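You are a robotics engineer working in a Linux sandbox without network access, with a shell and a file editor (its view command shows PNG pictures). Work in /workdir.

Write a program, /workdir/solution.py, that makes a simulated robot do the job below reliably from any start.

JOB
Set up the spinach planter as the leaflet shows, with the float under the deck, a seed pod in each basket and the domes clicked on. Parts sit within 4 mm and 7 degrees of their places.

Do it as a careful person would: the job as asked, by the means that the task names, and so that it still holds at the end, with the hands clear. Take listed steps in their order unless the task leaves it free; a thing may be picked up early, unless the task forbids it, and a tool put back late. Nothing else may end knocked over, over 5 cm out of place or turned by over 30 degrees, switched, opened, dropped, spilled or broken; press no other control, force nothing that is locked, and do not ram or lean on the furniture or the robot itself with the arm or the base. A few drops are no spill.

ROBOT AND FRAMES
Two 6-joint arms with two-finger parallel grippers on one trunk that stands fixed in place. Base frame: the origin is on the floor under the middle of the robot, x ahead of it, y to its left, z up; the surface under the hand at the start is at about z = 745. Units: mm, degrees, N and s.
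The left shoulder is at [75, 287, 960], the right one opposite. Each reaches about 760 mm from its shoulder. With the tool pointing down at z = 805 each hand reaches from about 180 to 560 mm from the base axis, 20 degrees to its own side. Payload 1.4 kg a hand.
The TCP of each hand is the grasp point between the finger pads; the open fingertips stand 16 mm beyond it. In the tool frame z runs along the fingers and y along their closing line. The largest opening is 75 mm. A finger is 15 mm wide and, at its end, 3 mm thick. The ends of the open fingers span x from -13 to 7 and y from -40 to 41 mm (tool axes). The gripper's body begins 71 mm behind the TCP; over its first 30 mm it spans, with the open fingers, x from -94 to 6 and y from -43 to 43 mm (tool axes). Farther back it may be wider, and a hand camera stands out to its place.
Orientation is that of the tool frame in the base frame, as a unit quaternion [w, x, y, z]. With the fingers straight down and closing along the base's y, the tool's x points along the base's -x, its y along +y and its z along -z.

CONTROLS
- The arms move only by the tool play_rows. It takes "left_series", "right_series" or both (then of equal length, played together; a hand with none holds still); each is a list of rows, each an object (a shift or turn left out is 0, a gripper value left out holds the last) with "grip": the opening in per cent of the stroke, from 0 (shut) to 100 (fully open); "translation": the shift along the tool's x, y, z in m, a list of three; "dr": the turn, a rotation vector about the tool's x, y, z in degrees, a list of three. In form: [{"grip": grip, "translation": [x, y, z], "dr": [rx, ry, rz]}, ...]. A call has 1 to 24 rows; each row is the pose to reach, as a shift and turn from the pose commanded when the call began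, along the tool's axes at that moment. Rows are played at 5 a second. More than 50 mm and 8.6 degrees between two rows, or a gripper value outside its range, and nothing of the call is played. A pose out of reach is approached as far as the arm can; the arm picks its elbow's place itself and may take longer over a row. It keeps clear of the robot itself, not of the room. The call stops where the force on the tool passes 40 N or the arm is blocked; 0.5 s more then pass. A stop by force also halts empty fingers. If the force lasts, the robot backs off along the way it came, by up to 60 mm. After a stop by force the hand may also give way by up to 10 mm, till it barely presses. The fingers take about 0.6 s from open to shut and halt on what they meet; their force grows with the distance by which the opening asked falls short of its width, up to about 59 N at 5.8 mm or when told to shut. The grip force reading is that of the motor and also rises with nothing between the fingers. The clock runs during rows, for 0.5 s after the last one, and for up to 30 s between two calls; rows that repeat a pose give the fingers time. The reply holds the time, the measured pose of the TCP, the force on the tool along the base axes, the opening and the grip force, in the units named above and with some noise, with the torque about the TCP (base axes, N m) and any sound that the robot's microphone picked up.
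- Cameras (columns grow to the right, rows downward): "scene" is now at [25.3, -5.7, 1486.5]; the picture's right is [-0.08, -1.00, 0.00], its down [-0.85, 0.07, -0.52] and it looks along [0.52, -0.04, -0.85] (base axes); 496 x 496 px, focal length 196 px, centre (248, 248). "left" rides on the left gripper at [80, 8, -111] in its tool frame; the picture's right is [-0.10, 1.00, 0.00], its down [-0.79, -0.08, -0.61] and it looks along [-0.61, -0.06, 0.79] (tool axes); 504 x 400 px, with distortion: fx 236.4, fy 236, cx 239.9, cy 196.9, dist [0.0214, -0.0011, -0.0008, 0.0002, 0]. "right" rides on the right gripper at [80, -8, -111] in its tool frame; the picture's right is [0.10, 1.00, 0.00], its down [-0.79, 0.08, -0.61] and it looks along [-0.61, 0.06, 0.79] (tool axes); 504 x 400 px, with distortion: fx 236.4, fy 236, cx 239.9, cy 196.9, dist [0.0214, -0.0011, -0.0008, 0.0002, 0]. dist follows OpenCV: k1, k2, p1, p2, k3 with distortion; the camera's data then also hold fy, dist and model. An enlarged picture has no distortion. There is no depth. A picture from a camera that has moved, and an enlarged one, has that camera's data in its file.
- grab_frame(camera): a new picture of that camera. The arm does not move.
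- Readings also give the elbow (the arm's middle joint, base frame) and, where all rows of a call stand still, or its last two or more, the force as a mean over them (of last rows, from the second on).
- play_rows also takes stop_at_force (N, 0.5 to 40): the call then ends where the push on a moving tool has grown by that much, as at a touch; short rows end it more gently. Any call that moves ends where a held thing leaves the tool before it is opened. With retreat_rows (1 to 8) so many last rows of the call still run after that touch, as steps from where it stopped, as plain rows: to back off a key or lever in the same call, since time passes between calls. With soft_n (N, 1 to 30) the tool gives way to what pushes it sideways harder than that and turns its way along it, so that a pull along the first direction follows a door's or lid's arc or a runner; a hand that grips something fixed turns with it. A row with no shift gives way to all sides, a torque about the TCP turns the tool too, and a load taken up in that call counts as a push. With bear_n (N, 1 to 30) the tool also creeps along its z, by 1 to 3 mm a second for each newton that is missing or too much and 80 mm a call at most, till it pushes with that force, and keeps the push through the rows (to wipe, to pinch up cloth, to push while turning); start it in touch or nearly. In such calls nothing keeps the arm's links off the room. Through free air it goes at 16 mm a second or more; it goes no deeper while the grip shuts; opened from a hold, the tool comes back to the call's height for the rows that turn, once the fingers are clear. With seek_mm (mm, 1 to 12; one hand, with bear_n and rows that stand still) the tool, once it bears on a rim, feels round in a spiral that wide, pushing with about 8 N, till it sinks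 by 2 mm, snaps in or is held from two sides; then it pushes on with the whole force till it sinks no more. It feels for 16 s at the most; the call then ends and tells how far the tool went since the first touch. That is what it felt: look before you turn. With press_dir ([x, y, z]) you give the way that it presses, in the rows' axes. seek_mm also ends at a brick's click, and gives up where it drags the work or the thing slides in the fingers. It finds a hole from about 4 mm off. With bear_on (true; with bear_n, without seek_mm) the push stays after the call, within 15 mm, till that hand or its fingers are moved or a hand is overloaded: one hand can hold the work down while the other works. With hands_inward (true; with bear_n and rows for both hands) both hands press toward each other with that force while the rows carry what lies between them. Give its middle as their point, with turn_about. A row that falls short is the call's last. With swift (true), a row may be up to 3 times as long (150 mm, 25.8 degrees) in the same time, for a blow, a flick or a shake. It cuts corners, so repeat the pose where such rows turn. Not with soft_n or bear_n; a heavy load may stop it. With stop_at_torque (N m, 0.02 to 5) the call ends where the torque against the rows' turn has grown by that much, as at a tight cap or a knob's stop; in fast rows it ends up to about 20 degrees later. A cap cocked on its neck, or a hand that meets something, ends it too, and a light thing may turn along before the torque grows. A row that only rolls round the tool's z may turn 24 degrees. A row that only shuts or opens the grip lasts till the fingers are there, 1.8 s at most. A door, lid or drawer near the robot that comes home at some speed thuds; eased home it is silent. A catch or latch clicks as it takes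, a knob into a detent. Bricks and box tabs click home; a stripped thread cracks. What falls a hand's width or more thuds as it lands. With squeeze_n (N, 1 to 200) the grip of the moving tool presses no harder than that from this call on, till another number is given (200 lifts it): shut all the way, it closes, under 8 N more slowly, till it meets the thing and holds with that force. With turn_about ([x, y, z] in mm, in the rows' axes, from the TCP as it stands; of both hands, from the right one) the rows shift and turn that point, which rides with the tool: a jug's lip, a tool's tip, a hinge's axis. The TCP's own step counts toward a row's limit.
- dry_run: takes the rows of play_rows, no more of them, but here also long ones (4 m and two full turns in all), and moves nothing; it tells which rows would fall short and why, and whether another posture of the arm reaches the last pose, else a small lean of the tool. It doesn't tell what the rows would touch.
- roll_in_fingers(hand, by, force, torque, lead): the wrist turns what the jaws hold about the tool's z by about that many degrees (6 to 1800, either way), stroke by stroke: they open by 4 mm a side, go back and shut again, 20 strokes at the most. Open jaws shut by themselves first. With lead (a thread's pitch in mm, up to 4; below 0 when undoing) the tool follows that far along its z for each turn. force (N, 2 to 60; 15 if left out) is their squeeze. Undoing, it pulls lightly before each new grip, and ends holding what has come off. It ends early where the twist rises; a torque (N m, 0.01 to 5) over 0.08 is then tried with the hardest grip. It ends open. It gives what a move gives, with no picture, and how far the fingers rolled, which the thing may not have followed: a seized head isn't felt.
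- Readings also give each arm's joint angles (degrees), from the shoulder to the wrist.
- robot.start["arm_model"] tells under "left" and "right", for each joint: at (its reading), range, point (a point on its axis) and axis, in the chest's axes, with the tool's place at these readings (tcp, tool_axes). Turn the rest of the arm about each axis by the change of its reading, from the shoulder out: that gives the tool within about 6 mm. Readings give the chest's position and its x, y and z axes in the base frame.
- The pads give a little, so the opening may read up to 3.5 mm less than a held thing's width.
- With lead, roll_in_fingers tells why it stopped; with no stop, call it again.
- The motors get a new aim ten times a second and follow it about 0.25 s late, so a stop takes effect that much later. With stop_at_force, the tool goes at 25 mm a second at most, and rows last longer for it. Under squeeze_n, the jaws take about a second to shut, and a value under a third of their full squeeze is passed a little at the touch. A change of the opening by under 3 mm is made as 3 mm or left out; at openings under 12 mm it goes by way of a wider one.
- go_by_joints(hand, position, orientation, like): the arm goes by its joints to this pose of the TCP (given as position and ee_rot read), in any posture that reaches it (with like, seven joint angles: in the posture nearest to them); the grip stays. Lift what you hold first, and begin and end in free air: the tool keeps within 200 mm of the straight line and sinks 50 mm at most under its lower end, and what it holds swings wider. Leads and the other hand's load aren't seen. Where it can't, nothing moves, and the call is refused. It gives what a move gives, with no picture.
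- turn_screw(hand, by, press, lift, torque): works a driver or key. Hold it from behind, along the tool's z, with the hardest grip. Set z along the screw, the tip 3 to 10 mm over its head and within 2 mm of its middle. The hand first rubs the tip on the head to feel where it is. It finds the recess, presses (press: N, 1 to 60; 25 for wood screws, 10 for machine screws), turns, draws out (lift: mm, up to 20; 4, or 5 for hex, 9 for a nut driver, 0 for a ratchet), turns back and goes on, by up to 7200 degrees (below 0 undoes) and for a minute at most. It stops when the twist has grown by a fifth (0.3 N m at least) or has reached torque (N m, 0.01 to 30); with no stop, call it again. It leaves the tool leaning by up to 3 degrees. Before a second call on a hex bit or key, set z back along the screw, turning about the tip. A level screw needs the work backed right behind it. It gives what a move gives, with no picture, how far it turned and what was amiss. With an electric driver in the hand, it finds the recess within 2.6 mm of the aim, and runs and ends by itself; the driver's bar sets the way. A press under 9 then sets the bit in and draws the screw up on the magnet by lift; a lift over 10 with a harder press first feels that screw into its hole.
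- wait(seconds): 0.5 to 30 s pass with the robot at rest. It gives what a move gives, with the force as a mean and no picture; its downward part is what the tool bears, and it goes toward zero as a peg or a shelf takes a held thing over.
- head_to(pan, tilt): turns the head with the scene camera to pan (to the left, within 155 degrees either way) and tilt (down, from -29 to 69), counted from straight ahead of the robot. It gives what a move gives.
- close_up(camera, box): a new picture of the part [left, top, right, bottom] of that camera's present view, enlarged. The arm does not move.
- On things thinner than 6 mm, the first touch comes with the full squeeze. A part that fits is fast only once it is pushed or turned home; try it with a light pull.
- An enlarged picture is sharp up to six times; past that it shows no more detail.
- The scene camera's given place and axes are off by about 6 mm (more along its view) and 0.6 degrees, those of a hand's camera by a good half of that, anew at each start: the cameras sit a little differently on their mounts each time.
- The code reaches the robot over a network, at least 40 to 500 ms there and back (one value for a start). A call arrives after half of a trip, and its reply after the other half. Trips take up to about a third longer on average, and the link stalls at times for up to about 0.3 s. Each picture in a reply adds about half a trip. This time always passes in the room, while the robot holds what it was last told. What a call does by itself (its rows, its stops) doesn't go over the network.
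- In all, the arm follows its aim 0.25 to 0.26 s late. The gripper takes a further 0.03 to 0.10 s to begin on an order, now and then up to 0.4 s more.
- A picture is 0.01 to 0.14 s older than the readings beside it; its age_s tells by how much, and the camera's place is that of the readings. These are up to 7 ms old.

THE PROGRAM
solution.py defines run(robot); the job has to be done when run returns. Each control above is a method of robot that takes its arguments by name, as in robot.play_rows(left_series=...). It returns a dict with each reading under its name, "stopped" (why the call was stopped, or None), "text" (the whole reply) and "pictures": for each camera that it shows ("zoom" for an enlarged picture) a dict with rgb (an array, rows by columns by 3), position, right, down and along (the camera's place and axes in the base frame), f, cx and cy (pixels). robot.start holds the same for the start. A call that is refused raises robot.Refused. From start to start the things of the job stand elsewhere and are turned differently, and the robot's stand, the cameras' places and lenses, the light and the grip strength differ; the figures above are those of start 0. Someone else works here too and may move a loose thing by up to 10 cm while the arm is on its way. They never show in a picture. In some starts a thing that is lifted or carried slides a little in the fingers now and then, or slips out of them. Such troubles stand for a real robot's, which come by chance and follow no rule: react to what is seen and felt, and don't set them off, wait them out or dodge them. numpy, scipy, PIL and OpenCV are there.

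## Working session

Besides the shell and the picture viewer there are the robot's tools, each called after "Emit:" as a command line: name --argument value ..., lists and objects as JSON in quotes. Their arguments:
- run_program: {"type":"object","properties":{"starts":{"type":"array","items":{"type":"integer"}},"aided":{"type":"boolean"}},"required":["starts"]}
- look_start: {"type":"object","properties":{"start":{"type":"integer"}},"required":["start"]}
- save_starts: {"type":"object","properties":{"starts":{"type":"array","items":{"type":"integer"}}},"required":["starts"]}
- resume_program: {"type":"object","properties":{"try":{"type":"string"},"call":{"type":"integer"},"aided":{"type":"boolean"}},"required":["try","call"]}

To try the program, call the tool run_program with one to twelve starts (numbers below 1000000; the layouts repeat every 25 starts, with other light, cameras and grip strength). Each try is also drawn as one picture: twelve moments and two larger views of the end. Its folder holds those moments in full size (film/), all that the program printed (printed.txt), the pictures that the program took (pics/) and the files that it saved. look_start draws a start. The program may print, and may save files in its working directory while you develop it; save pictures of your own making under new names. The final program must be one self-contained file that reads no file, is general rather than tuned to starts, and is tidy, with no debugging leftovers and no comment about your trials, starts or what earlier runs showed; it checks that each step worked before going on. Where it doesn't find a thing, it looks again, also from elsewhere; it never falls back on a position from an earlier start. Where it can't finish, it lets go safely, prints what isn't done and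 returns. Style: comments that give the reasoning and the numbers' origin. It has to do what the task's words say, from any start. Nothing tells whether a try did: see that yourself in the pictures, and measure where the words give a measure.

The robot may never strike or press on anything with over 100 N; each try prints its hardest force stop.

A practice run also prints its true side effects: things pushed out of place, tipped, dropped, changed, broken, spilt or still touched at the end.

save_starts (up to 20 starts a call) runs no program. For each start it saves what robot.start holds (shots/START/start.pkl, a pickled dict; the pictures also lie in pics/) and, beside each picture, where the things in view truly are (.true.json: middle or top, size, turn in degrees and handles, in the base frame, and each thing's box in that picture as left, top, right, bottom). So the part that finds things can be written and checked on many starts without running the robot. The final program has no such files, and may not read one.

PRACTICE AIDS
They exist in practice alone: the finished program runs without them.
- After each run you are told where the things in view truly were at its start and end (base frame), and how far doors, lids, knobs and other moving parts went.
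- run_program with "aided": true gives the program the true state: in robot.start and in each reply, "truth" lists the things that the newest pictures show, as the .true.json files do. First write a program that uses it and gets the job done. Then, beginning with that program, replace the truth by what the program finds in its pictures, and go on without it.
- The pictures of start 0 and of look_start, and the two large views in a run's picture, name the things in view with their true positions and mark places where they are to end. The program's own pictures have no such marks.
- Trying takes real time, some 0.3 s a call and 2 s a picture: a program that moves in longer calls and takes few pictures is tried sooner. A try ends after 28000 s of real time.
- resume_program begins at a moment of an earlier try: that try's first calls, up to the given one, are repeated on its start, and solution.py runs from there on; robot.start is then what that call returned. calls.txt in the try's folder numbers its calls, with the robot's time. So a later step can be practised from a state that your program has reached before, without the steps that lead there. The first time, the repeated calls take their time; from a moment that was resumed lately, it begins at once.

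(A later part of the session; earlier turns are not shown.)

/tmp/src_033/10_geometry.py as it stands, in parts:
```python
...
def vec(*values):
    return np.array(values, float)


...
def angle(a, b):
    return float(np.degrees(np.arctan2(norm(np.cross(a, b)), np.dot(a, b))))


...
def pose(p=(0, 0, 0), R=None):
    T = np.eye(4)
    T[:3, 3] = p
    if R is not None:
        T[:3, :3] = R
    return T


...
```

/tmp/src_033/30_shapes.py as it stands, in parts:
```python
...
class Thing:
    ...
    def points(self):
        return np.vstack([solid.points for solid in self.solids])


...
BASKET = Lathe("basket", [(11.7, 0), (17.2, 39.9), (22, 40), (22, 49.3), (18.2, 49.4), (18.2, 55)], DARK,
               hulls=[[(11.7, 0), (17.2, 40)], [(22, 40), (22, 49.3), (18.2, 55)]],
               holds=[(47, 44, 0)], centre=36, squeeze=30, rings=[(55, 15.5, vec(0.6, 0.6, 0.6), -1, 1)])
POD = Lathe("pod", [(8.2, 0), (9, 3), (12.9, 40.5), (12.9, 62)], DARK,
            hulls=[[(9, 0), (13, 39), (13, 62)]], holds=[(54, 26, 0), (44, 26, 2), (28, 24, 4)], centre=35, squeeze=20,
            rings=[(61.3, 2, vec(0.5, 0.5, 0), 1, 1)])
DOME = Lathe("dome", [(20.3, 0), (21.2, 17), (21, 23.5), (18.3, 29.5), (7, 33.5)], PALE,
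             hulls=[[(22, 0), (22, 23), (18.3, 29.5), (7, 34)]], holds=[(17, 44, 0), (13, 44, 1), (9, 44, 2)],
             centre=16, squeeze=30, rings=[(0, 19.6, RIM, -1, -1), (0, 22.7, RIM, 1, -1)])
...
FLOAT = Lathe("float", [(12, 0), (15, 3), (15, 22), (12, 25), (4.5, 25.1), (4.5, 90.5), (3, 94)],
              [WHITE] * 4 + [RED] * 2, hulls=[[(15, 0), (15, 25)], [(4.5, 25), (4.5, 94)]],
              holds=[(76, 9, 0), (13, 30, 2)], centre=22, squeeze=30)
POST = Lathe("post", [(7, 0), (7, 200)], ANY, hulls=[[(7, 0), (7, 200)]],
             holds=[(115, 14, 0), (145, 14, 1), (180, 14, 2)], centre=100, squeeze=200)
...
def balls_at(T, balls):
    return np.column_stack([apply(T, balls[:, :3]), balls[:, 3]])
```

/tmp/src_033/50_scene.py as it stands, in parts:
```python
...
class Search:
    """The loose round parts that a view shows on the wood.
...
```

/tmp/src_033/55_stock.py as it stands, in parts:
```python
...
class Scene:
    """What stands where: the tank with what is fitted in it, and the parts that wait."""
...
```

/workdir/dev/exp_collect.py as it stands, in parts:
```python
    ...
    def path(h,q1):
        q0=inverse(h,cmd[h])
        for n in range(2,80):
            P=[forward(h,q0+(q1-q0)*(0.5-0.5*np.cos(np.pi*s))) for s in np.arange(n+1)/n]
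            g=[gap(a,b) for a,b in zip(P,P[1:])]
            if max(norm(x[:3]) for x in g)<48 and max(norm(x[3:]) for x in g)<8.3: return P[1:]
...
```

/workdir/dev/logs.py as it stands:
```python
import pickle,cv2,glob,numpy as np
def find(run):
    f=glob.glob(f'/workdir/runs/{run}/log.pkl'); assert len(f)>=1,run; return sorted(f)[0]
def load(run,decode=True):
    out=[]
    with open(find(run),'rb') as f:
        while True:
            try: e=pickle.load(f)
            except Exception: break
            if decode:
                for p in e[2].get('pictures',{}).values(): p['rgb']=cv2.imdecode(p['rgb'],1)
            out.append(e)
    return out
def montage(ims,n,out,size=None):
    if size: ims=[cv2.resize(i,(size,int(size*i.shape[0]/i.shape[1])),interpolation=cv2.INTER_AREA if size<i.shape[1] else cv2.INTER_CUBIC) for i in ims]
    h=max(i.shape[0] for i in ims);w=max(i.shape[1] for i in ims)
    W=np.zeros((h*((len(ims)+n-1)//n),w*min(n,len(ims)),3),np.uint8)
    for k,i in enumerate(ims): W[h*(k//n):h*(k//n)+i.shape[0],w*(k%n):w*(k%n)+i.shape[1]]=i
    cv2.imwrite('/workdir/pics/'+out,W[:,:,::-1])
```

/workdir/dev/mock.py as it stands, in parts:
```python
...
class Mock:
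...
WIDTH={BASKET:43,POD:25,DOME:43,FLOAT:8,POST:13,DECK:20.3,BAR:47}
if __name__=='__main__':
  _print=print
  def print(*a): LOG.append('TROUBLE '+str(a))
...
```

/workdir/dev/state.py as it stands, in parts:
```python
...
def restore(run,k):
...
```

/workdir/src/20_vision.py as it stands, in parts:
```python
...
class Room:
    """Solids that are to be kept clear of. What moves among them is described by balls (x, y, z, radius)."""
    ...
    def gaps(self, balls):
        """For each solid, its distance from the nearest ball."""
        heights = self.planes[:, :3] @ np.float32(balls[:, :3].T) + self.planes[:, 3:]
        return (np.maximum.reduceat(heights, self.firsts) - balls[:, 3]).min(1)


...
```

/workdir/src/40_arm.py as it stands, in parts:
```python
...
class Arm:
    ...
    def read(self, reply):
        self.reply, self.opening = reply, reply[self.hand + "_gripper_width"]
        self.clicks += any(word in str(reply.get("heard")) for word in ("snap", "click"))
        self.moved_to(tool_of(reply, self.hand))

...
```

```bash
cd /workdir && cat src/50_scene.py
```

```text
# ---------------------------------------------------------------------------
# Finding things in pictures
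# ---------------------------------------------------------------------------
WORK_LOW, WORK_HIGH = vec(130, -760), vec(800, 760)  # the part of the bench that the hands can reach


def corners(low, high):
    return box(*zip(low, high)).points


def level(T, z):
    return pose((T[0, 3], T[1, 3], z), turn(Z * heading(T[:3, 0])))


def disc(diameter):
    return cv2.getStructuringElement(cv2.MORPH_ELLIPSE, (2 * int(diameter / 2) + 1,) * 2)


def top_view(view, T, low, high, mm):
    """The picture as if seen square on to the x-y plane of T; rows run along x, columns along y."""
    x, y = np.meshgrid(np.arange(low[0], high[0], mm), np.arange(low[1], high[1], mm), indexing="ij")
    return view.colours(view.project(apply(T, np.stack([x, y, 0 * x], -1))))


def find_long_part(view, shape, height, feet, yaws):
    """The best fit of a long, level part anywhere on the bench, by the edges of its face at `height`.

    feet lists the levels on which it may stand. The search compares the directions of edges, as
    their strength changes with the light.
    """
    mm, found = 2.0, []
    rows = shape.outline(vec(0, 0, 2000))
    rows = rows[abs(rows[:, 2] - height) < 6]
    shown = copy(view)
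    shown.smooth = np.pad(1 - np.float32(view.silhouette(view.blockers))[1:-1, 1:-1], 1)[..., None].repeat(3, -1)
    for foot in feet:
        image, known = (top_view(v, pose((foot + height) * Z), WORK_LOW, WORK_HIGH, mm) for v in (view, shown))
        layers = []
        for tone in np.unique(rows[:, 9:12], axis=0):
            slope = np.dstack(np.gradient(cv2.GaussianBlur(logs(image) @ tone, (0, 0), 1.2)))
            layers.append((rows[(rows[:, 9:12] == tone).all(1)],
                           np.float32(known[..., :1] * slope / np.hypot(np.linalg.norm(slope, axis=-1, keepdims=True), 0.05))))
        for yaw in yaws:
            R, score = turn(Z * yaw), 0
            half = (abs(rows[:, :3] @ R.T).max(0)[:2] / mm).astype(int) + 2
            for some, layer in layers:
                mask = np.zeros((*2 * half + 1, 2), np.float32)
                np.add.at(mask, tuple((np.round(some[:, :3] @ R[:2].T / mm).astype(int) + half).T), -some[:, 6:9] @ R[:2].T)
                score = score + cv2.matchTemplate(layer, mask, cv2.TM_CCORR)
            best = np.unravel_index(score.argmax(), score.shape)
            found.append((score.max(), pose(np.r_[WORK_LOW + (best + half) * mm, foot], R)))
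    found.sort(key=lambda f: -f[0])
    note("long", [(round(s / len(rows), 2), T[:2, 3].round(), round(heading(T[:3, 0]))) for s, T in found[:4]])  # dev
    fits = [Fit(view, shape, T, spread((20, 20, 8), (tilt, tilt, 4)), reaches=(8, 6, 4, 2.5, 2))
            for _, T in found[:4] for tilt in (0.6, 8)]
    return max(fits, key=lambda f: f.count * (1 + f.weakest))


def find_fallen_bar(view, T):
    """The best fit of the light bar where it has fallen over, either way, within 120 mm of T."""
    shifts, found = np.array([(x, y, 0) for x in range(-120, 121, 3) for y in range(-120, 121, 8)], float), []
    for way in (0, 180):
        starts = [level(T, BOARD_Z) @ pose(R=turn(Z * (way + yaw))) @ BAR.fallen for yaw in range(-30, 31, 2)]
        scores = np.array([scan(view, BAR, start, shifts) for start in starts])
        i, k = np.unravel_index(scores.argmax(), scores.shape)
        found.append(Fit(view, BAR, shifted(starts[i], shifts[k]), spread((10, 10, 1), (0.3, 2, 3)), reaches=(8, 6, 4, 2.5, 2)))
    return max(found, key=lambda f: f.support + f.weakest)


def find_holder(view, spots, holes):
    """The best fit of the holder, with posts in these holes, within 100 mm along x and 50 along y of some poses."""
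    kit, found = Group([(HOLDER, np.eye(4))] + [(POST, T) for T in holes]), []
    shifts = np.array([(x, y, 0) for x in range(-102, 103, 3) for y in range(-51, 52, 3)], float)
    for T in spots:
        score = scan(view, kit, T, shifts)
        found.append(Fit(view, kit, shifted(T, shifts[score.argmax()]), spread((5, 5, 1), (0.3, 0.3, 3))))
    return max(found, key=lambda f: f.count)


class Board:
    """The board under the tank, whose edges show as thin dark lines, and the bench round it.

    It is sought square to a guessed pose; `plainness` tells how well its side edges show so.
    """

    def __init__(self, views, guess):
        low, high, across, along = vec(-290, -520), vec(160, 520), 0, 0
        for view in views:
            grey = logs(top_view(view, guess, low, high, 1.0)).mean(-1)
            dark = cv2.GaussianBlur(grey, (0, 0), 3.0) - grey
            across = np.maximum(across, np.median(dark[150:430], 0))
            along = np.maximum(along, np.percentile(np.diff(grey[:, 160:880], axis=0), 25, axis=1))
        width = int(2 * BOARD_HALF[1])
        both = across[:-width] + across[width:]
        # The front edge is the last step up from the shaded front face before the tank's own.
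        x, y = low + BOARD_HALF + (100 + along[100:150].argmax(), both.argmax())
        self.pose, self.plainness = guess @ pose((x, y, 0)), both.max()
        self.solids = [box((0, 2000), (-2000, 2000), (0, BENCH_Z)),
                       box(*zip(-BOARD_HALF, BOARD_HALF), (-20, 0)).at(self.pose)]

    def inside(self, points):
        """How far points lie within the board's outline."""
        return (BOARD_HALF - abs(apply(inv(self.pose), points)[..., :2])).min(-1)

    def rests(self, shape, R, view, pixel):
        """The poses of a part with axes R and its middle at a pixel: on the board, on the bench, or
        tipped over the edge between. The edge is known to about 4 mm. Each comes with its tilt's doubt."""
        high, low = (standing(shape, R, view, pixel, z) for z in (BOARD_Z, BENCH_Z))
        skin = apply(low, shape.skin)
        foot, middle = skin[skin[:, 2] < BENCH_Z + 4], apply(standing(shape, R, view, pixel, BENCH_Z + 5), shape.middle)
        poses = [(high, 1.0)] * bool(self.inside(apply(high, shape.middle)) > -4)
        poses += [(low, 1.0)] * bool(self.inside(skin[skin[:, 2] < BOARD_Z]).max() < 4)
        local = apply(inv(self.pose), middle)[:2]
        k = (BOARD_HALF - abs(local)).argmin()
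        outward = self.pose[:3, k] * np.sign(local[k])
        span = np.ptp(foot @ outward)
        if span > 30 and -span / 2 - 4 < self.inside(middle) < 4:
            tip = turn(np.cross(Z, outward) * np.degrees(np.arcsin((BOARD_Z - BENCH_Z) / (0.88 * span))))
            poses.append((standing(shape, tip @ R, view, pixel, BENCH_Z), 4.0))
        return poses or [(low, 3.0)]


def standing(shape, R, view, pixel, ground):
    """The pose of a round part with axes R that touches the ground and has its middle at a pixel."""
    height = -((shape.skin - shape.middle) @ R[2]).min()
    return pose(view.on_plane(pixel, ground + height) - R @ shape.middle, R)


def find_rim(view, T):
    """A dome looks much the same either way up, but for its bright rim when that faces the eye.

    Returns T moved to where such a ring shows, and how plainly it does (-1 to 1; 0 if it faces away).
    """
    if angle(view.eye - T[:3, 3], -T[:3, 2]) > 68:
        return T, 0.0
    shifts = np.array(list(product(np.arange(-8, 8.1, 0.7), np.arange(-8, 8.1, 0.7), [0])))
    inside, on, outside = (logs(view.colours(view.project(apply(T, circle((0, 0, 0), r, ANY)[:, :3]) + shifts[:, None]))) @ RIM
                           for r in (18.8, 21.2, 23.6))
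    ridge = np.tanh((on - np.maximum(inside, outside)) / 0.05).mean(1)
    return shifted(T, shifts[ridge.argmax()] * (ridge.max() > 0.2)), float(ridge.max())


def by_its_rim(view, T):
    """A dome's pose refitted to its rim, if that shows; it may be tipped any way over something."""
    def merit(fit):  # a ring is the same either way up, but the dome has to touch the ground
        return fit.count - fit.surprise / 2 - max(abs(lowest(fit.pose) - (BENCH_Z + BOARD_Z) / 2) - 9, 0)

    def lowest(T):
        return apply(T, DOME.skin)[:, 2].min()

    axes = [turn(Z * yaw) @ turn(Y * tilt) for tilt in (10, 20, 30, 150, 165) for yaw in range(0, 360, 45)]
    starts = [T] + [standing(DOME, R, view, view.project(apply(T, DOME.middle)), lowest(T)) for R in axes]
    fit = max((Fit(view, Rim(), start, spread(5, 8), reaches=(12, 8, 5, 3, 2, 2)) for start in starts), key=merit)
    note("rim", round(fit.support, 2), fit.count, round(fit.surprise, 1), round(merit(fit) / max(fit.samples, 1), 2), gap(T, fit.pose), off_truth(DOME, fit.pose))  # dev
    if fit.support < 0.66 or merit(fit) < 25:
        return T
    # The ring's size says less about its distance than the ground does.
    ray = unit(fit.pose[:3, 3] - view.eye)
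    return shifted(fit.pose, ray * np.clip((lowest(T) - lowest(fit.pose)) / ray[2], -4, 4) / 2)


def by_its_cap(view, thing):
    """A standing post refitted to its top, in a list that is empty if that does not show."""
    if thing.shape is not POST:
        return []
    start = slide(view, Cap(), thing.pose, 8 * view.scale(apply(thing.pose, POST.height * Z)), 1.0)[0]
    fit = Fit(view, Cap(), thing.pose, spread((3, 3, 1), 0.4), start, (4, 3, 2, 2))
    note("cap", round(fit.support, 2), fit.count, gap(thing.pose, fit.pose), off_truth(POST, fit.pose))  # dev
    return [Thing(POST, fit.pose)] * (fit.support > 0.55 and fit.count > 10)


# How each round part can come to rest: the angles of its axis from the vertical.
POSTURES = {BASKET: (0, 180, 75), POD: (0, 180, 84), DOME: (0, 180, 90), FLOAT: (0, 99), POST: (0, 90)}


class Search:
    """The loose round parts that a view shows on the wood.

    Each pixel's colour, compared with the wood round it, speaks for or against each kind of part.
    Silhouettes in every posture are matched to that; the best are then fitted to the edges.
    """

    def __init__(self, view, board, known):
        self.view, self.board = view, board
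        pixels = np.stack(np.meshgrid(np.arange(view.size[0]), np.arange(view.size[1])), -1)
        self.ground = view.on_plane(pixels, BOARD_Z)
        down = view.ray(pixels)[..., 2] < -0.2
        self.mm = view.scale(view.on_plane(view.size * (0.5, 0.4), BOARD_Z + 20))  # pixels per mm
        covered = cv2.dilate(view.silhouette(known + view.fingers), disc(5 * self.mm)) > 0
        rgb = logs(view.smooth)
        features = np.stack([rgb[..., 1], rgb[..., 0] - rgb[..., 1], rgb[..., 1] - rgb[..., 2]], -1)
        wood = down & ~covered & (features[..., 1] > 0.18) & (features[..., 2] > 0.08)
        usual = np.median(features[wood], 0) if wood.any() else vec(4.7, 0.35, 0.4)
        off = features - usual
        wood &= (abs(off[..., 1]) < 0.17) & ((off[..., 0] > -0.2) | (off[..., 2] > -0.1))
        weight = wood.astype(np.float32) + 1e-3
        blur = (int(70 * self.mm) | 1,) * 2
        local = cv2.blur(np.float32(off * wood[..., None]), blur) / cv2.blur(weight, blur)[..., None]
        bright, red, yellow = np.moveaxis(off - local, -1, 0)
        # Against the wood, in log units: pods and baskets are 0.3 to 0.9 darker and 0.25 less yellow
        # (shadows keep their yellow), domes and white are 0.25 less red, the float's rod 0.7 more.
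        dark = np.minimum((-yellow - 0.09) / 0.08, (-bright - 0.12) / 0.15)
        pale = np.minimum((-red - 0.13) / 0.06, (bright + 0.35) / 0.15)
        rod, white = (red - 0.25) / 0.12, np.minimum(pale, bright / 0.1 + 0.5)
        # The evidence for each of a shape's solids; blobs in the last one start the search.
        self.evidence = {BASKET: [dark, dark], POD: [np.minimum(dark, (red + 0.26) / 0.05)], DOME: [pale], POST: [pale],
                         FLOAT: [np.maximum(white, -0.4), rod]}
        self.evidence = {shape: np.float32(np.clip(e, -1, 1)) for shape, e in self.evidence.items()}
        self.other = ~wood & ~covered & down
        # The bench ends 60 mm before the board, and the floor beyond it is dark too.
        # The float's tall rod may show before something that is known; nothing else is so red.
        self.open = np.ones_like(covered)
        self.close(covered & (rod < 0.5) | ~down | (self.ground[..., 0] < board.pose[0, 3] - BOARD_HALF[0] - 50))

    def close(self, pixels):
        """Leave out pixels that are hidden or explained; they count a little against any part."""
        self.open &= ~pixels
        for layers in self.evidence.values():
            layers[:, pixels] = -0.2

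    def all(self, shapes):
        """Every part in view as (shape, pose, quality), the plainest first."""
        found = []
        for kinds, size in (((FLOAT,), 3), ((BASKET, POD), 15), ((DOME,), 24), ((POST,), 8)):
            if set(kinds) & set(shapes):
                seeds = cv2.blur(self.evidence[kinds[0]][-1], (int(size * self.mm) | 1,) * 2)
                seeds *= ((self.ground[..., :2] > WORK_LOW) & (self.ground[..., :2] < WORK_HIGH)).all(-1)
                for _ in range(14):
                    _, top, _, seed = cv2.minMaxLoc(seeds * self.open)
                    if top < 0.45:
                        break
                    best = self.explain(kinds, vec(*seed))
                    cv2.circle(seeds, seed, int(20 * self.mm), 0, -1)
                    if best and best[2] > 0.5:
                        found.append(best)
                        self.close(cv2.dilate(self.view.silhouette(placed(*best[:2])), disc(3 * self.mm)) > 0)
        return found

    def explain(self, shapes, seed):
        """The shape, pose and quality that best account for the blob at this pixel."""
        matches = []
        for shape in shapes:
            for tilt in POSTURES[shape]:
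                yaws = range(0, 360, 12 if shape.height < 90 else 6) if tilt % 180 else (0,)
                tried = [self.match(shape, turn(Z * yaw) @ turn(Y * tilt), seed) for yaw in yaws]
                tried.sort(key=lambda m: -m[0])
                matches += tried[:1] + [m for m in tried if m[2][:, 2] @ tried[0][2][:, 2] < 0][:1]
        most = max(m[0] for m in matches)
        fits = [self.refine(shape, *rest) for gain, shape, R, pixel in matches if gain > max(0.55 * most, 0)
                for rest in self.board.rests(shape, R, self.view, pixel)]
        return max(fits, key=lambda f: f[2], default=None)

    def match(self, shape, R, seed):
        """How much evidence a silhouette can cover near the seed, and the pixel of its middle then."""
        T = standing(shape, R, self.view, seed, (BOARD_Z + BENCH_Z) / 2)
        pixels = self.view.project(apply(T, shape.skin[::5]))
        corner = np.floor(pixels.min(0)) - 3
        size = np.minimum(np.ceil(pixels.max(0)) + 4 - corner, 400)
        masks = np.float32(self.masks(shape, T, size, corner))
        reach = int(min(0.75 * shape.height * self.view.scale(apply(T, shape.middle)), 150))
        gain = sum(cv2.matchTemplate(self.cut(evidence, corner - reach, size + 2 * reach), mask, cv2.TM_CCORR)
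                   for evidence, mask in zip(self.evidence[shape], masks))
        # The silhouette has to cover the seed.
        covers = self.cut(masks.sum(0)[::-1, ::-1], corner + size - 1 - seed - reach, gain.shape[::-1], 0.0)
        _, top, _, at = cv2.minMaxLoc(np.where(covers > 0, gain, -1e9))
        return top, shape, R, seed + at - reach

    def masks(self, shape, T, *window):
        """The pixels of each of a shape's solids; the nearer one counts where they overlap."""
        masks = [self.view.silhouette([solid], *window) for solid in placed(shape, T)]
        front = masks[-1 if (self.view.eye - T[:3, 3]) @ T[:3, 2] > 0 else 0]
        return [mask > 0 if mask is front else mask > front for mask in masks]

    def cut(self, image, corner, size, outside=-0.2):
        """A window of an image; what lies outside the picture counts a little against."""
        move = np.float32([[1, 0, -corner[0]], [0, 1, -corner[1]]])
        return cv2.warpAffine(image, move, tuple(int(v) for v in size), flags=cv2.INTER_NEAREST, borderValue=outside)

    def refine(self, shape, T, tilt):
        """Fit the edges, with the part resting on the ground; the quality is 1 for a perfect match."""
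        view = self.view
        T, ridge = find_rim(view, T) if shape is DOME else (T, 0)
        pivot, tilt = pose(apply(T, shape.middle), turn(Z * heading(T[:3, 2]))), tilt + 5 * (ridge > 0.2)
        fit = Fit(view, shape, T, spread_about(pivot, T, (8, 8, 1 + tilt / 3), (tilt, tilt, 12)), reaches=(6, 4, 3, 2))
        T = fit.pose
        masks = self.masks(shape, T)
        mask = np.uint8(sum(masks))
        rim = (cv2.dilate(mask, disc(8 * self.mm)) > cv2.dilate(mask, disc(2 * self.mm))) & self.open
        inside = (mask > 0) & self.open
        if inside.sum() < 0.5 * mask.sum() or not rim.any() or not view.within(view.project(apply(T, shape.middle)), 12 * self.mm + 4):
            return shape, T, 0.0
        layers = self.evidence[shape]
        agreement = (sum(e[m & inside].sum() for e, m in zip(layers, masks)) / inside.sum() + 1) / 2
        agreement -= (layers[:, rim].max(0) > 0).mean()
        # Most parts stand upright. A float that stands looks much like one that lies and points away.
        usual = (0.1 if shape is FLOAT else 0.04) * (T[2, 2] > 0.9) - 0.04 * (shape is DOME and abs(T[2, 2]) < 0.5)
        return shape, T, float(fit.support + agreement) / 2 + usual + 0.3 * ridge - 0.005 * min(fit.surprise, 20)

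    def clutter(self):
        """Solids for what is wider than any part, such as the leaflet; they are left out of the search."""
        other = cv2.morphologyEx(np.uint8(self.other & self.open), cv2.MORPH_CLOSE, disc(7 * self.mm))
        wide = cv2.dilate(cv2.erode(other, disc(78 * self.mm)), disc(110 * self.mm)) & other
        count, labels = cv2.connectedComponents(wide)
        solids = []
        dark = np.uint8(self.evidence[BASKET][0] > 0)
        beside = cv2.dilate(cv2.erode(dark, disc(17 * self.mm)), disc(40 * self.mm)) > 0  # a basket or pod, with its shadow
        for patch in (labels == i for i in range(1, count)):
            if (patch & ~beside).sum() > (60 * self.mm) ** 2 and dark[patch].mean() < 0.5:
                points = np.minimum(self.view.on_plane(np.argwhere(patch & ~beside)[:, ::-1], BENCH_Z)[:, :2], WORK_HIGH + 400)
                outline = cv2.approxPolyDP(cv2.convexHull(np.float32(points)), 2, True)[:, 0]
                # A patch that stretches far away from the camera is something upright.
                top = 350 if np.ptp(points[:, 0]) > 260 else 40
                solids.append(Solid([(x, y, BENCH_Z + z) for x, y in outline for z in (0, top)]))
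                self.close(patch)
        return solids


class Head:
    """The scene camera. It stays put, and the tank fixes its true pose."""

    def __init__(self, robot):
        self.robot, self.correction = robot, np.eye(4)
        robot.head_to(pan=0, tilt=58)
        robot.wait(seconds=0.5)
        self.whole = View(robot.grab_frame(camera="scene")["pictures"]["scene"])

    def look(self, points, margin=4):
        view = take(self.robot, "scene", self.whole, points, margin)
        view.pose = self.correction @ view.given
        return view

    def anchor(self, seen, truth):
        self.correction = truth @ inv(seen) @ self.correction
        self.whole.pose = self.correction @ self.whole.given
```

```bash
cd /workdir && sed -n 1,22p runs/034_start78/out.txt | cut -c1-170; grep -n "^\[40[3-9]\]\|^\[41[0-9]\]\|^\[42[0-6]\]" runs/034_start78/out.txt | cut -c1-170 | head -30; cat dev/state.py; cat dev/kept.py | head -40; ls runs/034_start78 runs/034_start78/film | head -50
```

```text
[6] long [(0.9, ([400.,  68.]), 0), (0.6, ([400.,  68.]), -3), (0.46, ([402.,  68.]), 3), (0.33, ([406.,  68.]), -6)]
[7] long [(0.98, ([502.,  68.]), 0), (0.84, ([502.,  68.]), -3), (0.77, ([502.,  68.]), 3), (0.53, ([496.,  70.]), -6)]
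[7] long [(0.95, ([596.,  68.]), 0), (0.57, ([594.,  68.]), -3), (0.54, ([594.,  68.]), 3), (0.35, ([600.,  66.]), 6)]
[10] trace 16.0 0.83 0.56 168 [-1.  -0.2 -0.  -0.   0.   0. ]
[10] trace 38.0 0.99 0.91 180 [-1.6 -0.3 -0.  -0.  -0.   0. ]
[10] hole 0.96 -0.45
[10] hole 0.85 -0.48
[10] survey 0.93 pod@[361. 367. 788.] t1 ERR [-0.   1.2 -0.1] t0
[10] survey 0.92 pod@[531. 361. 788.] t0 ERR [ 0.4  0.7 -0.1] t0
[10] survey 0.89 basket@[546. 478. 772.] t0 ERR [0.4 0.8 0.3] t0
[10] survey 0.89 dome@[ 409. -262.  774.] t1 ERR [-2.2 -0.7 -0.4] t0
[10] survey 0.89 pod@[558. 299. 788.] t1 ERR [ 0.6  0.7 -0.2] t0
[10] survey 0.88 pod@[318. 359. 776.] t1 ERR [-0.3  1.  -0.1] t0
[10] survey 0.88 basket@[632. 299. 784.] t0 ERR [0.4 0.1 0.3] t0
[10] survey 0.87 basket@[419. 389. 784.] t0 ERR [0.1 0.9 0.3] t0
[10] survey 0.86 basket@[361. 468. 772.] t1 ERR [-0.2  0.9  0.4] t0
[10] survey 0.86 float@[ 396. -337.  792.] t1 ERR [-0.8 -1.5 -0.1] t0
[12] calib left 348 0.91 0.6 [13.2  4.2  2.1  1.  -0.  -3.1]
[14] calib left 307 0.95 0.67 [ 0.7  0.2  0.3  0.4 -0.  -0.2]
[17] calib left 333 0.92 0.62 [-0.6  0.9 -0.9 -0.2 -0.1  0. ]
[19] calib left 324 0.88 0.77 [-1.1  0.3 -0.7  0.2 -0.  -0.1]
[21] calib left 347 0.95 0.72 [-0.3 -1.   0.3  0.4 -0.3  0.1]
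490:[403] trace 70.0 0.95 0.87 292 [ 0. -0.  0.  0. -0. -0.]
491:[403] basket 0.25 [-0.1  0.9  0.  -0.2 -0.1 -0. ] (([ -0.6, 107.1,  65. ]), 0, 107.0)
492:[403] seated dome [0.11999999731779099, 0.10999999940395355, 0.05999999865889549] TRUE (([ -0.6, 107.1, 104. ]), 0, -21.0)
493:[403] ===== 11 dome cpu 73
494:[404] trace 70.0 0.97 0.93 289 [-0.  0.  0.  0. -0. -0.]
495:[404] basket 0.97 [ 0.7 -0.2 -0.  -0.5  0.1  0. ] (([ 0.4, 50.1, 65. ]), 0, -140.0)
496:[404] seated dome [-0.4699999988079071, -0.7099999785423279, 0.7400000095367432] TRUE (([ -0.6, 107.1, 104. ]), 0, -21.0)
497:[407] trace 38.0 0.99 0.95 181 [ 0.  0. -0. -0. -0. -0.]
498:[407] hole 0.96 -0.45
499:[407] hole 0.85 -0.46
500:[426] PRINT no dome is in sight; trying again
exec(open('/workdir/dev/kept.py').read())
def note(*a): pass
def keep(*a): pass
def off_truth(*a): return ''
def restore(run,k):
    st=pickle.load(open('/workdir/runs/%s/state%02d.pkl'%(run,k),'rb')); S=SHAPES
    class R: start=pickle.load(open('/workdir/shots/2/start.pkl','rb'))
    job=Job(R); sc=job.scene=Scene.__new__(Scene); sc.left=[]
    sc.tank = st['tank']; sc.loose = [Thing(S[n], T) for n, T in st['loose']]; sc.fitted = [Thing(S[n], T) for n, T in st['fitted']]
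    sc.holder = Thing(HOLDER, st['holder']); sc.clutter = [Solid(p) for p in st['clutter']]
    sc.wanted = [S[n] for n in st['wanted']]; sc.last_seen = {S[n]: T for n, T in st['last_seen'].items()}
    sc.board = Board.__new__(Board); sc.board.pose = st['board']
    sc.board.solids = [box((0, 2000), (-2000, 2000), (0, BENCH_Z)), box(*zip(-BOARD_HALF, BOARD_HALF), (-20, 0)).at(sc.board.pose)]
    for h, a in job.arms.items(): a.__dict__.update(st['arms'][h])
    return job,list(zip(range(k+1),job.seats()))[-1][1]
exec(open('/workdir/dev/base.py').read())
SHAPES={s.name:s for s in (TANK,DECK,BAR,HOLDER,BASKET,POD,DOME,FLOAT,POST)}
NAMES={'net basket':'basket','spinach seed pod':'pod','grow dome':'dome','water float':'float','lamp post':'post','planter deck':'deck','grow light bar':'light bar'}
def kept(run,tags=None,shapes=None):
    L=load(run,False); K=[]
    with open(find(run).replace('log.pkl','keep.pkl'),'rb') as f:
        while True:
            try: k=pickle.load(f)
            except Exception: break
            if (tags and k['tag'] not in tags) or (shapes and k['shape'] not in shapes): continue
            n=k['n']
            while not L[n][2].get('pictures'): n-=1
            p=dict(list(L[n][2]['pictures'].values())[0]); p['rgb']=cv2.imdecode(p['rgb'],1)
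            v=k['v']=View(p); v.pose=k['pose']; v.blockers=[Solid(*b) for b in k['blockers']]; k['shape']=SHAPES[k['shape']]; k['truth']=L[n][2].get('truth'); k['run']=run
            if k['tool'] is not None: v.fingers=[s.at(k['tool']) for s in hand_solids(k['opening'])]
            K.append(k)
    return K
def true_centre(k,T=None):
    sh=k['shape']; T=k['T'] if T is None else T
    c=apply(T,(0,0,{TANK:35,DECK:8,BAR:19}.get(sh) or sh.height/2)); ts=[t for t in k['truth'] or [] if NAMES.get(t['name'])==sh.name]
    if not ts: return c*np.nan,np.nan
    t=min(ts,key=lambda t:norm(apply(k['M'],t['centre'])-c)); return c-apply(k['M'],t['centre']),t['tilt']
def tile(k,T=None,size=300,mm=110,mark=True):
    v=k['v']; T=k['T'] if T is None else T; c=apply(T,k['shape'].middle); s=size/(mm*v.scale(c))
    im=draw(v,[(k['shape'],T)] if mark else [],s); at=(v.project(c)+.5)*s
    im=cv2.getRectSubPix(im,(size,size),tuple(float(round(x)) for x in np.clip(at,0,v.size*s))); cv2.putText(im,'%s %d'%(k['tag'],k['n']),(2,12),0,0.45,(255,255,0)); return im
runs/034_start78:
calls.txt
film
film.png
keep.pkl
log.pkl
out.txt
pics
printed.txt
solution.py
state00.pkl
state01.pkl
state02.pkl
state03.pkl
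state04.pkl
state05.pkl
state06.pkl
state07.pkl
state08.pkl
state09.pkl
state10.pkl
state11.pkl

runs/034_start78/film:
00_0s.png
01_58s.png
02_120s.png
03_196s.png
04_307s.png
05_475s.png
06_741s.png
07_912s.png
08_1126s.png
09_1392s.png
10_1713s.png
11_2034s.png
```

```bash
cd /workdir && sed -n 1,200p dev/base.py | head -40; cat > /tmp/v1.py <<'EOF'
exec(open('/workdir/dev/state.py').read())
job,seat=restore('034_start78',11); sc=job.scene
print([ (s.points.min(0).round(),s.points.max(0).round()) for s in sc.clutter])
L=load('034_start78',False)
ims=[]
for n in (8,9,10):
    p=dict(list(L[n][2]['pictures'].values())[0]); ims.append(cv2.imdecode(p['rgb'],1)); print(ims[-1].shape)
cv2.imwrite('/tmp/a.png',np.hstack(ims)[...,::-1])
EOF
python3 /tmp/v1.py
```

```text
import sys,glob; sys.path.insert(0,'/workdir/dev')
from logs import *
for _f in sorted(glob.glob('/workdir/src/*.py')): exec(compile(open(_f).read(),_f,'exec'))
np.set_printoptions(precision=2,suppress=True,linewidth=200)
def rectify(v,origin,a,b,na,nb,s,grid=10):
    # picture of the plane origin + i*a + j*b ; s px per mm; centred
    J,I=np.mgrid[0:int(nb*s),0:int(na*s)]
    P=origin+((I/s-na/2)[...,None])*a+((J/s-nb/2)[...,None])*b
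    uv=v.project(P).astype(np.float32)
    im=cv2.remap(v.rgb,uv[...,0],uv[...,1],cv2.INTER_CUBIC)
    for k in range(-int(na/2/grid),int(na/2/grid)+1):
        x=int(round((k*grid+na/2)*s)); cv2.line(im,(x,0),(x,8),(0,255,255),1)
        if k%2==0: cv2.putText(im,str(k*grid),(x-10,20),0,0.35,(0,255,255))
    for k in range(-int(nb/2/grid),int(nb/2/grid)+1):
        y=int(round((k*grid+nb/2)*s)); cv2.line(im,(0,y),(8,y),(0,255,255),1); cv2.putText(im,str(k*grid),(10,y+4),0,0.35,(0,255,255))
    return im
def draw(v,items,scale=2,crop=None,found=True):
    im=cv2.resize(v.rgb,None,fx=scale,fy=scale,interpolation=cv2.INTER_CUBIC)
    allp=[]
    for shape,T in items:
        t=Trace(v,shape,T)
        if len(t.points)==0: continue
        off,f=t.search(2)
        for p,o,k in zip(t.pixels,off,f):
            c=(0,255,255) if k and abs(o)<1 else (255,0,255)
            cv2.circle(im,tuple(np.round(((p+0.5)*scale-0.5)*8).astype(int).tolist()),8,c,-1,cv2.LINE_AA,3)
        allp.append(t.pixels)
    if crop and allp:
        c=(np.vstack(allp).min(0)+np.vstack(allp).max(0))/2*scale
        im=cv2.getRectSubPix(im,(crop,crop),(float(round(c[0])),float(round(c[1]))))
    return im
[(array([727., 165., 745.]), array([1109.,  438., 1095.])), (array([ 588., 1048.,  745.]), array([1013., 1160., 1095.])), (array([ 636., -245.,  745.]), array([1013.,  186., 1095.])), (array([ 492., -465.,  745.]), array([ 838., -287., 1095.])), (array([ 412., -258.,  745.]), array([603., -77., 785.])), (array([  285., -1370.,   745.]), array([1107., -732., 1095.]))]
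(496, 496, 3)
(496, 496, 3)
(496, 496, 3)
```

View /tmp/a.png

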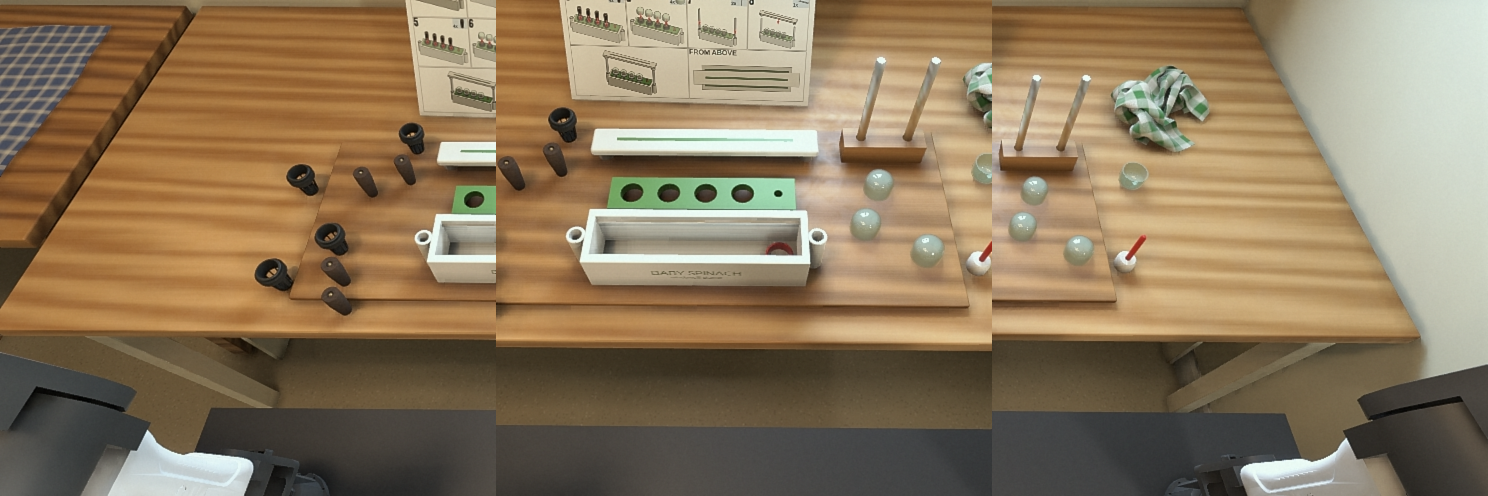

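```bash
cd /workdir && cat dev/logs.py | head -30; cat > dev/first.py <<'EOF'
# replay Scene() on the first pictures of a logged run
exec(open('/workdir/dev/state.py').read())
import os
def dev_frame(sc): pass
def head_log(run,n=14):
    out=[]
    with open('/workdir/runs/%s/log.pkl'%run,'rb') as f:
        for _ in range(n):
            try: out.append(pickle.load(f))
            except EOFError: break
    return out
class Replay:
    def __init__(s,run):
        L=head_log(run); s.truth=L[0][2].get('truth'); s.pics=[]
        for name,k,r in L[1:]:
            if k.get('camera')=='scene':
                s.pics.append({'pictures':{c:dict(p,rgb=cv2.imdecode(p['rgb'],1)) for c,p in r['pictures'].items()}})
        s.truths=[r.get('truth') for name,k,r in L[1:] if k.get('camera')=='scene']
    def head_to(s,**k): pass
    wait=head_to
    def grab_frame(s,**k): return s.pics.pop(0)
    close_up=grab_frame
def whole_runs():
    out=[]
    for d in sorted(glob.glob('/workdir/runs/*_start*')):
        run=os.path.basename(d)
        if int(run[:3])>=24 and os.path.exists(d+'/log.pkl'):
            L=head_log(run,6)
            if len(L)>4 and L[0][2]['clock']<1 and L[3][0]=='head_to': out.append(run)
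    return out
EOF
cat > /tmp/v2.py <<'EOF'
exec(open('/workdir/dev/first.py').read())
R=whole_runs(); print(len(R),R)
ims=[]
_c=Search.clutter
def clutter(self):
    other=self.other&self.open; op=self.open.copy(); s=_c(self)
    im=self.view.rgb.copy(); im[other]=im[other]*0.5+vec(0,0,127); im[op&~self.open]=im[op&~self.open]*0.5+vec(127,0,0); ims.append(im[:360]); return s
Search.clutter=clutter
sc=Scene(Replay('034_start78'))
cv2.imwrite('/tmp/a.png',np.hstack(ims)[...,::-1])
EOF
python3 /tmp/v2.py
```

```text
import pickle,cv2,glob,numpy as np
def find(run):
    f=glob.glob(f'/workdir/runs/{run}/log.pkl'); assert len(f)>=1,run; return sorted(f)[0]
def load(run,decode=True):
    out=[]
    with open(find(run),'rb') as f:
        while True:
            try: e=pickle.load(f)
            except Exception: break
            if decode:
                for p in e[2].get('pictures',{}).values(): p['rgb']=cv2.imdecode(p['rgb'],1)
            out.append(e)
    return out
def montage(ims,n,out,size=None):
    if size: ims=[cv2.resize(i,(size,int(size*i.shape[0]/i.shape[1])),interpolation=cv2.INTER_AREA if size<i.shape[1] else cv2.INTER_CUBIC) for i in ims]
    h=max(i.shape[0] for i in ims);w=max(i.shape[1] for i in ims)
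    W=np.zeros((h*((len(ims)+n-1)//n),w*min(n,len(ims)),3),np.uint8)
    for k,i in enumerate(ims): W[h*(k//n):h*(k//n)+i.shape[0],w*(k%n):w*(k%n)+i.shape[1]]=i
    cv2.imwrite('/workdir/pics/'+out,W[:,:,::-1])
50 ['024_start25', '024_start27', '024_start29', '024_start32', '024_start33', '024_start34', '024_start35', '024_start37', '025_start50', '025_start51', '025_start53', '025_start54', '025_start56', '025_start62', '029_start13', '029_start14', '029_start15', '029_start16', '029_start17', '029_start18', '032_start30', '032_start31', '032_start36', '032_start38', '032_start40', '032_start41', '033_start26', '033_start28', '033_start39', '033_start42', '033_start43', '033_start52', '033_start55', '033_start57', '033_start58', '033_start59', '033_start60', '033_start66', '034_start61', '034_start63', '034_start64', '034_start65', '034_start67', '034_start68', '034_start75', '034_start76', '034_start77', '034_start78', '034_start80', '034_start81']
```

View /tmp/a.png

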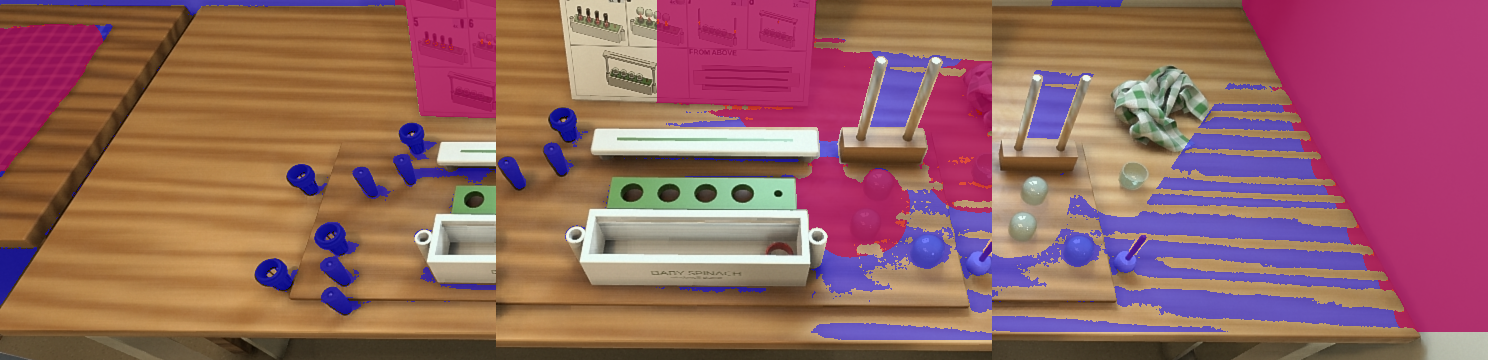

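```bash
cd /workdir && cat > /tmp/v3.py <<'EOF'
exec(open('/workdir/dev/first.py').read())
from multiprocessing import Pool
import sys
def one(run):
    cv2.setNumThreads(1)
    ims=[]; _c=Search.__dict__['clutter']
    def clutter(self):
        other=self.other&self.open; op=self.open.copy(); s=_c(self)
        im=self.view.rgb.copy(); im[other]=im[other]*0.6+vec(0,0,100); c=op&~self.open; im[c]=im[c]*0.5+vec(127,0,0); ims.append(im[:360]); return s
    Search.clutter=clutter
    rp=Replay(run); truths=rp.truths
    try: sc=Scene(rp)
    except Exception as e: print(run,repr(e)); return run,np.zeros((180,744,3),np.uint8),None
    finally: Search.clutter=_c
    cnt={s.name:sum(t.shape is s for t in sc.loose) for s in (FLOAT,BASKET,POD,DOME,POST)}
    im=cv2.resize(np.hstack(ims),None,fx=.33,fy=.33,interpolation=cv2.INTER_AREA); cv2.putText(im,run[9:],(2,12),0,0.5,(255,255,0))
    gap_=min([Room(sc.clutter).gaps(balls_at(t.pose,t.shape.balls)).min() for t in sc.loose]) if sc.clutter else 999
    return run,im,(cnt,round(gap_),[(t.shape.name,t.middle,angle(t.pose[:3,2],Z)) for t in sc.loose],sc.tank,[s.points for s in sc.clutter])
if __name__=='__main__':
    out=Pool(os.cpu_count()).map(one,whole_runs(),1)
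    pickle.dump([(r,c) for r,_,c in out],open('/tmp/first_%s.pkl'%sys.argv[1],'wb'))
    for r,im,c in out:
        if c and (list(c[0].values())!=[1,4,4,4,2] or c[1]<25): print(r,list(c[0].values()),c[1])
    montage([o[1] for o in out[:27]],3,'m1.png'); montage([o[1] for o in out[27:]],3,'m2.png')
EOF
nproc; time python3 /tmp/v3.py old
```

```text
2
024_start37 [1, 4, 4, 4, 2] 17
025_start62 [1, 5, 4, 4, 2] 13
034_start78 [1, 4, 4, 1, 2] -4
real	2m36.927s
user	4m58.834s
sys	0m9.664s
```

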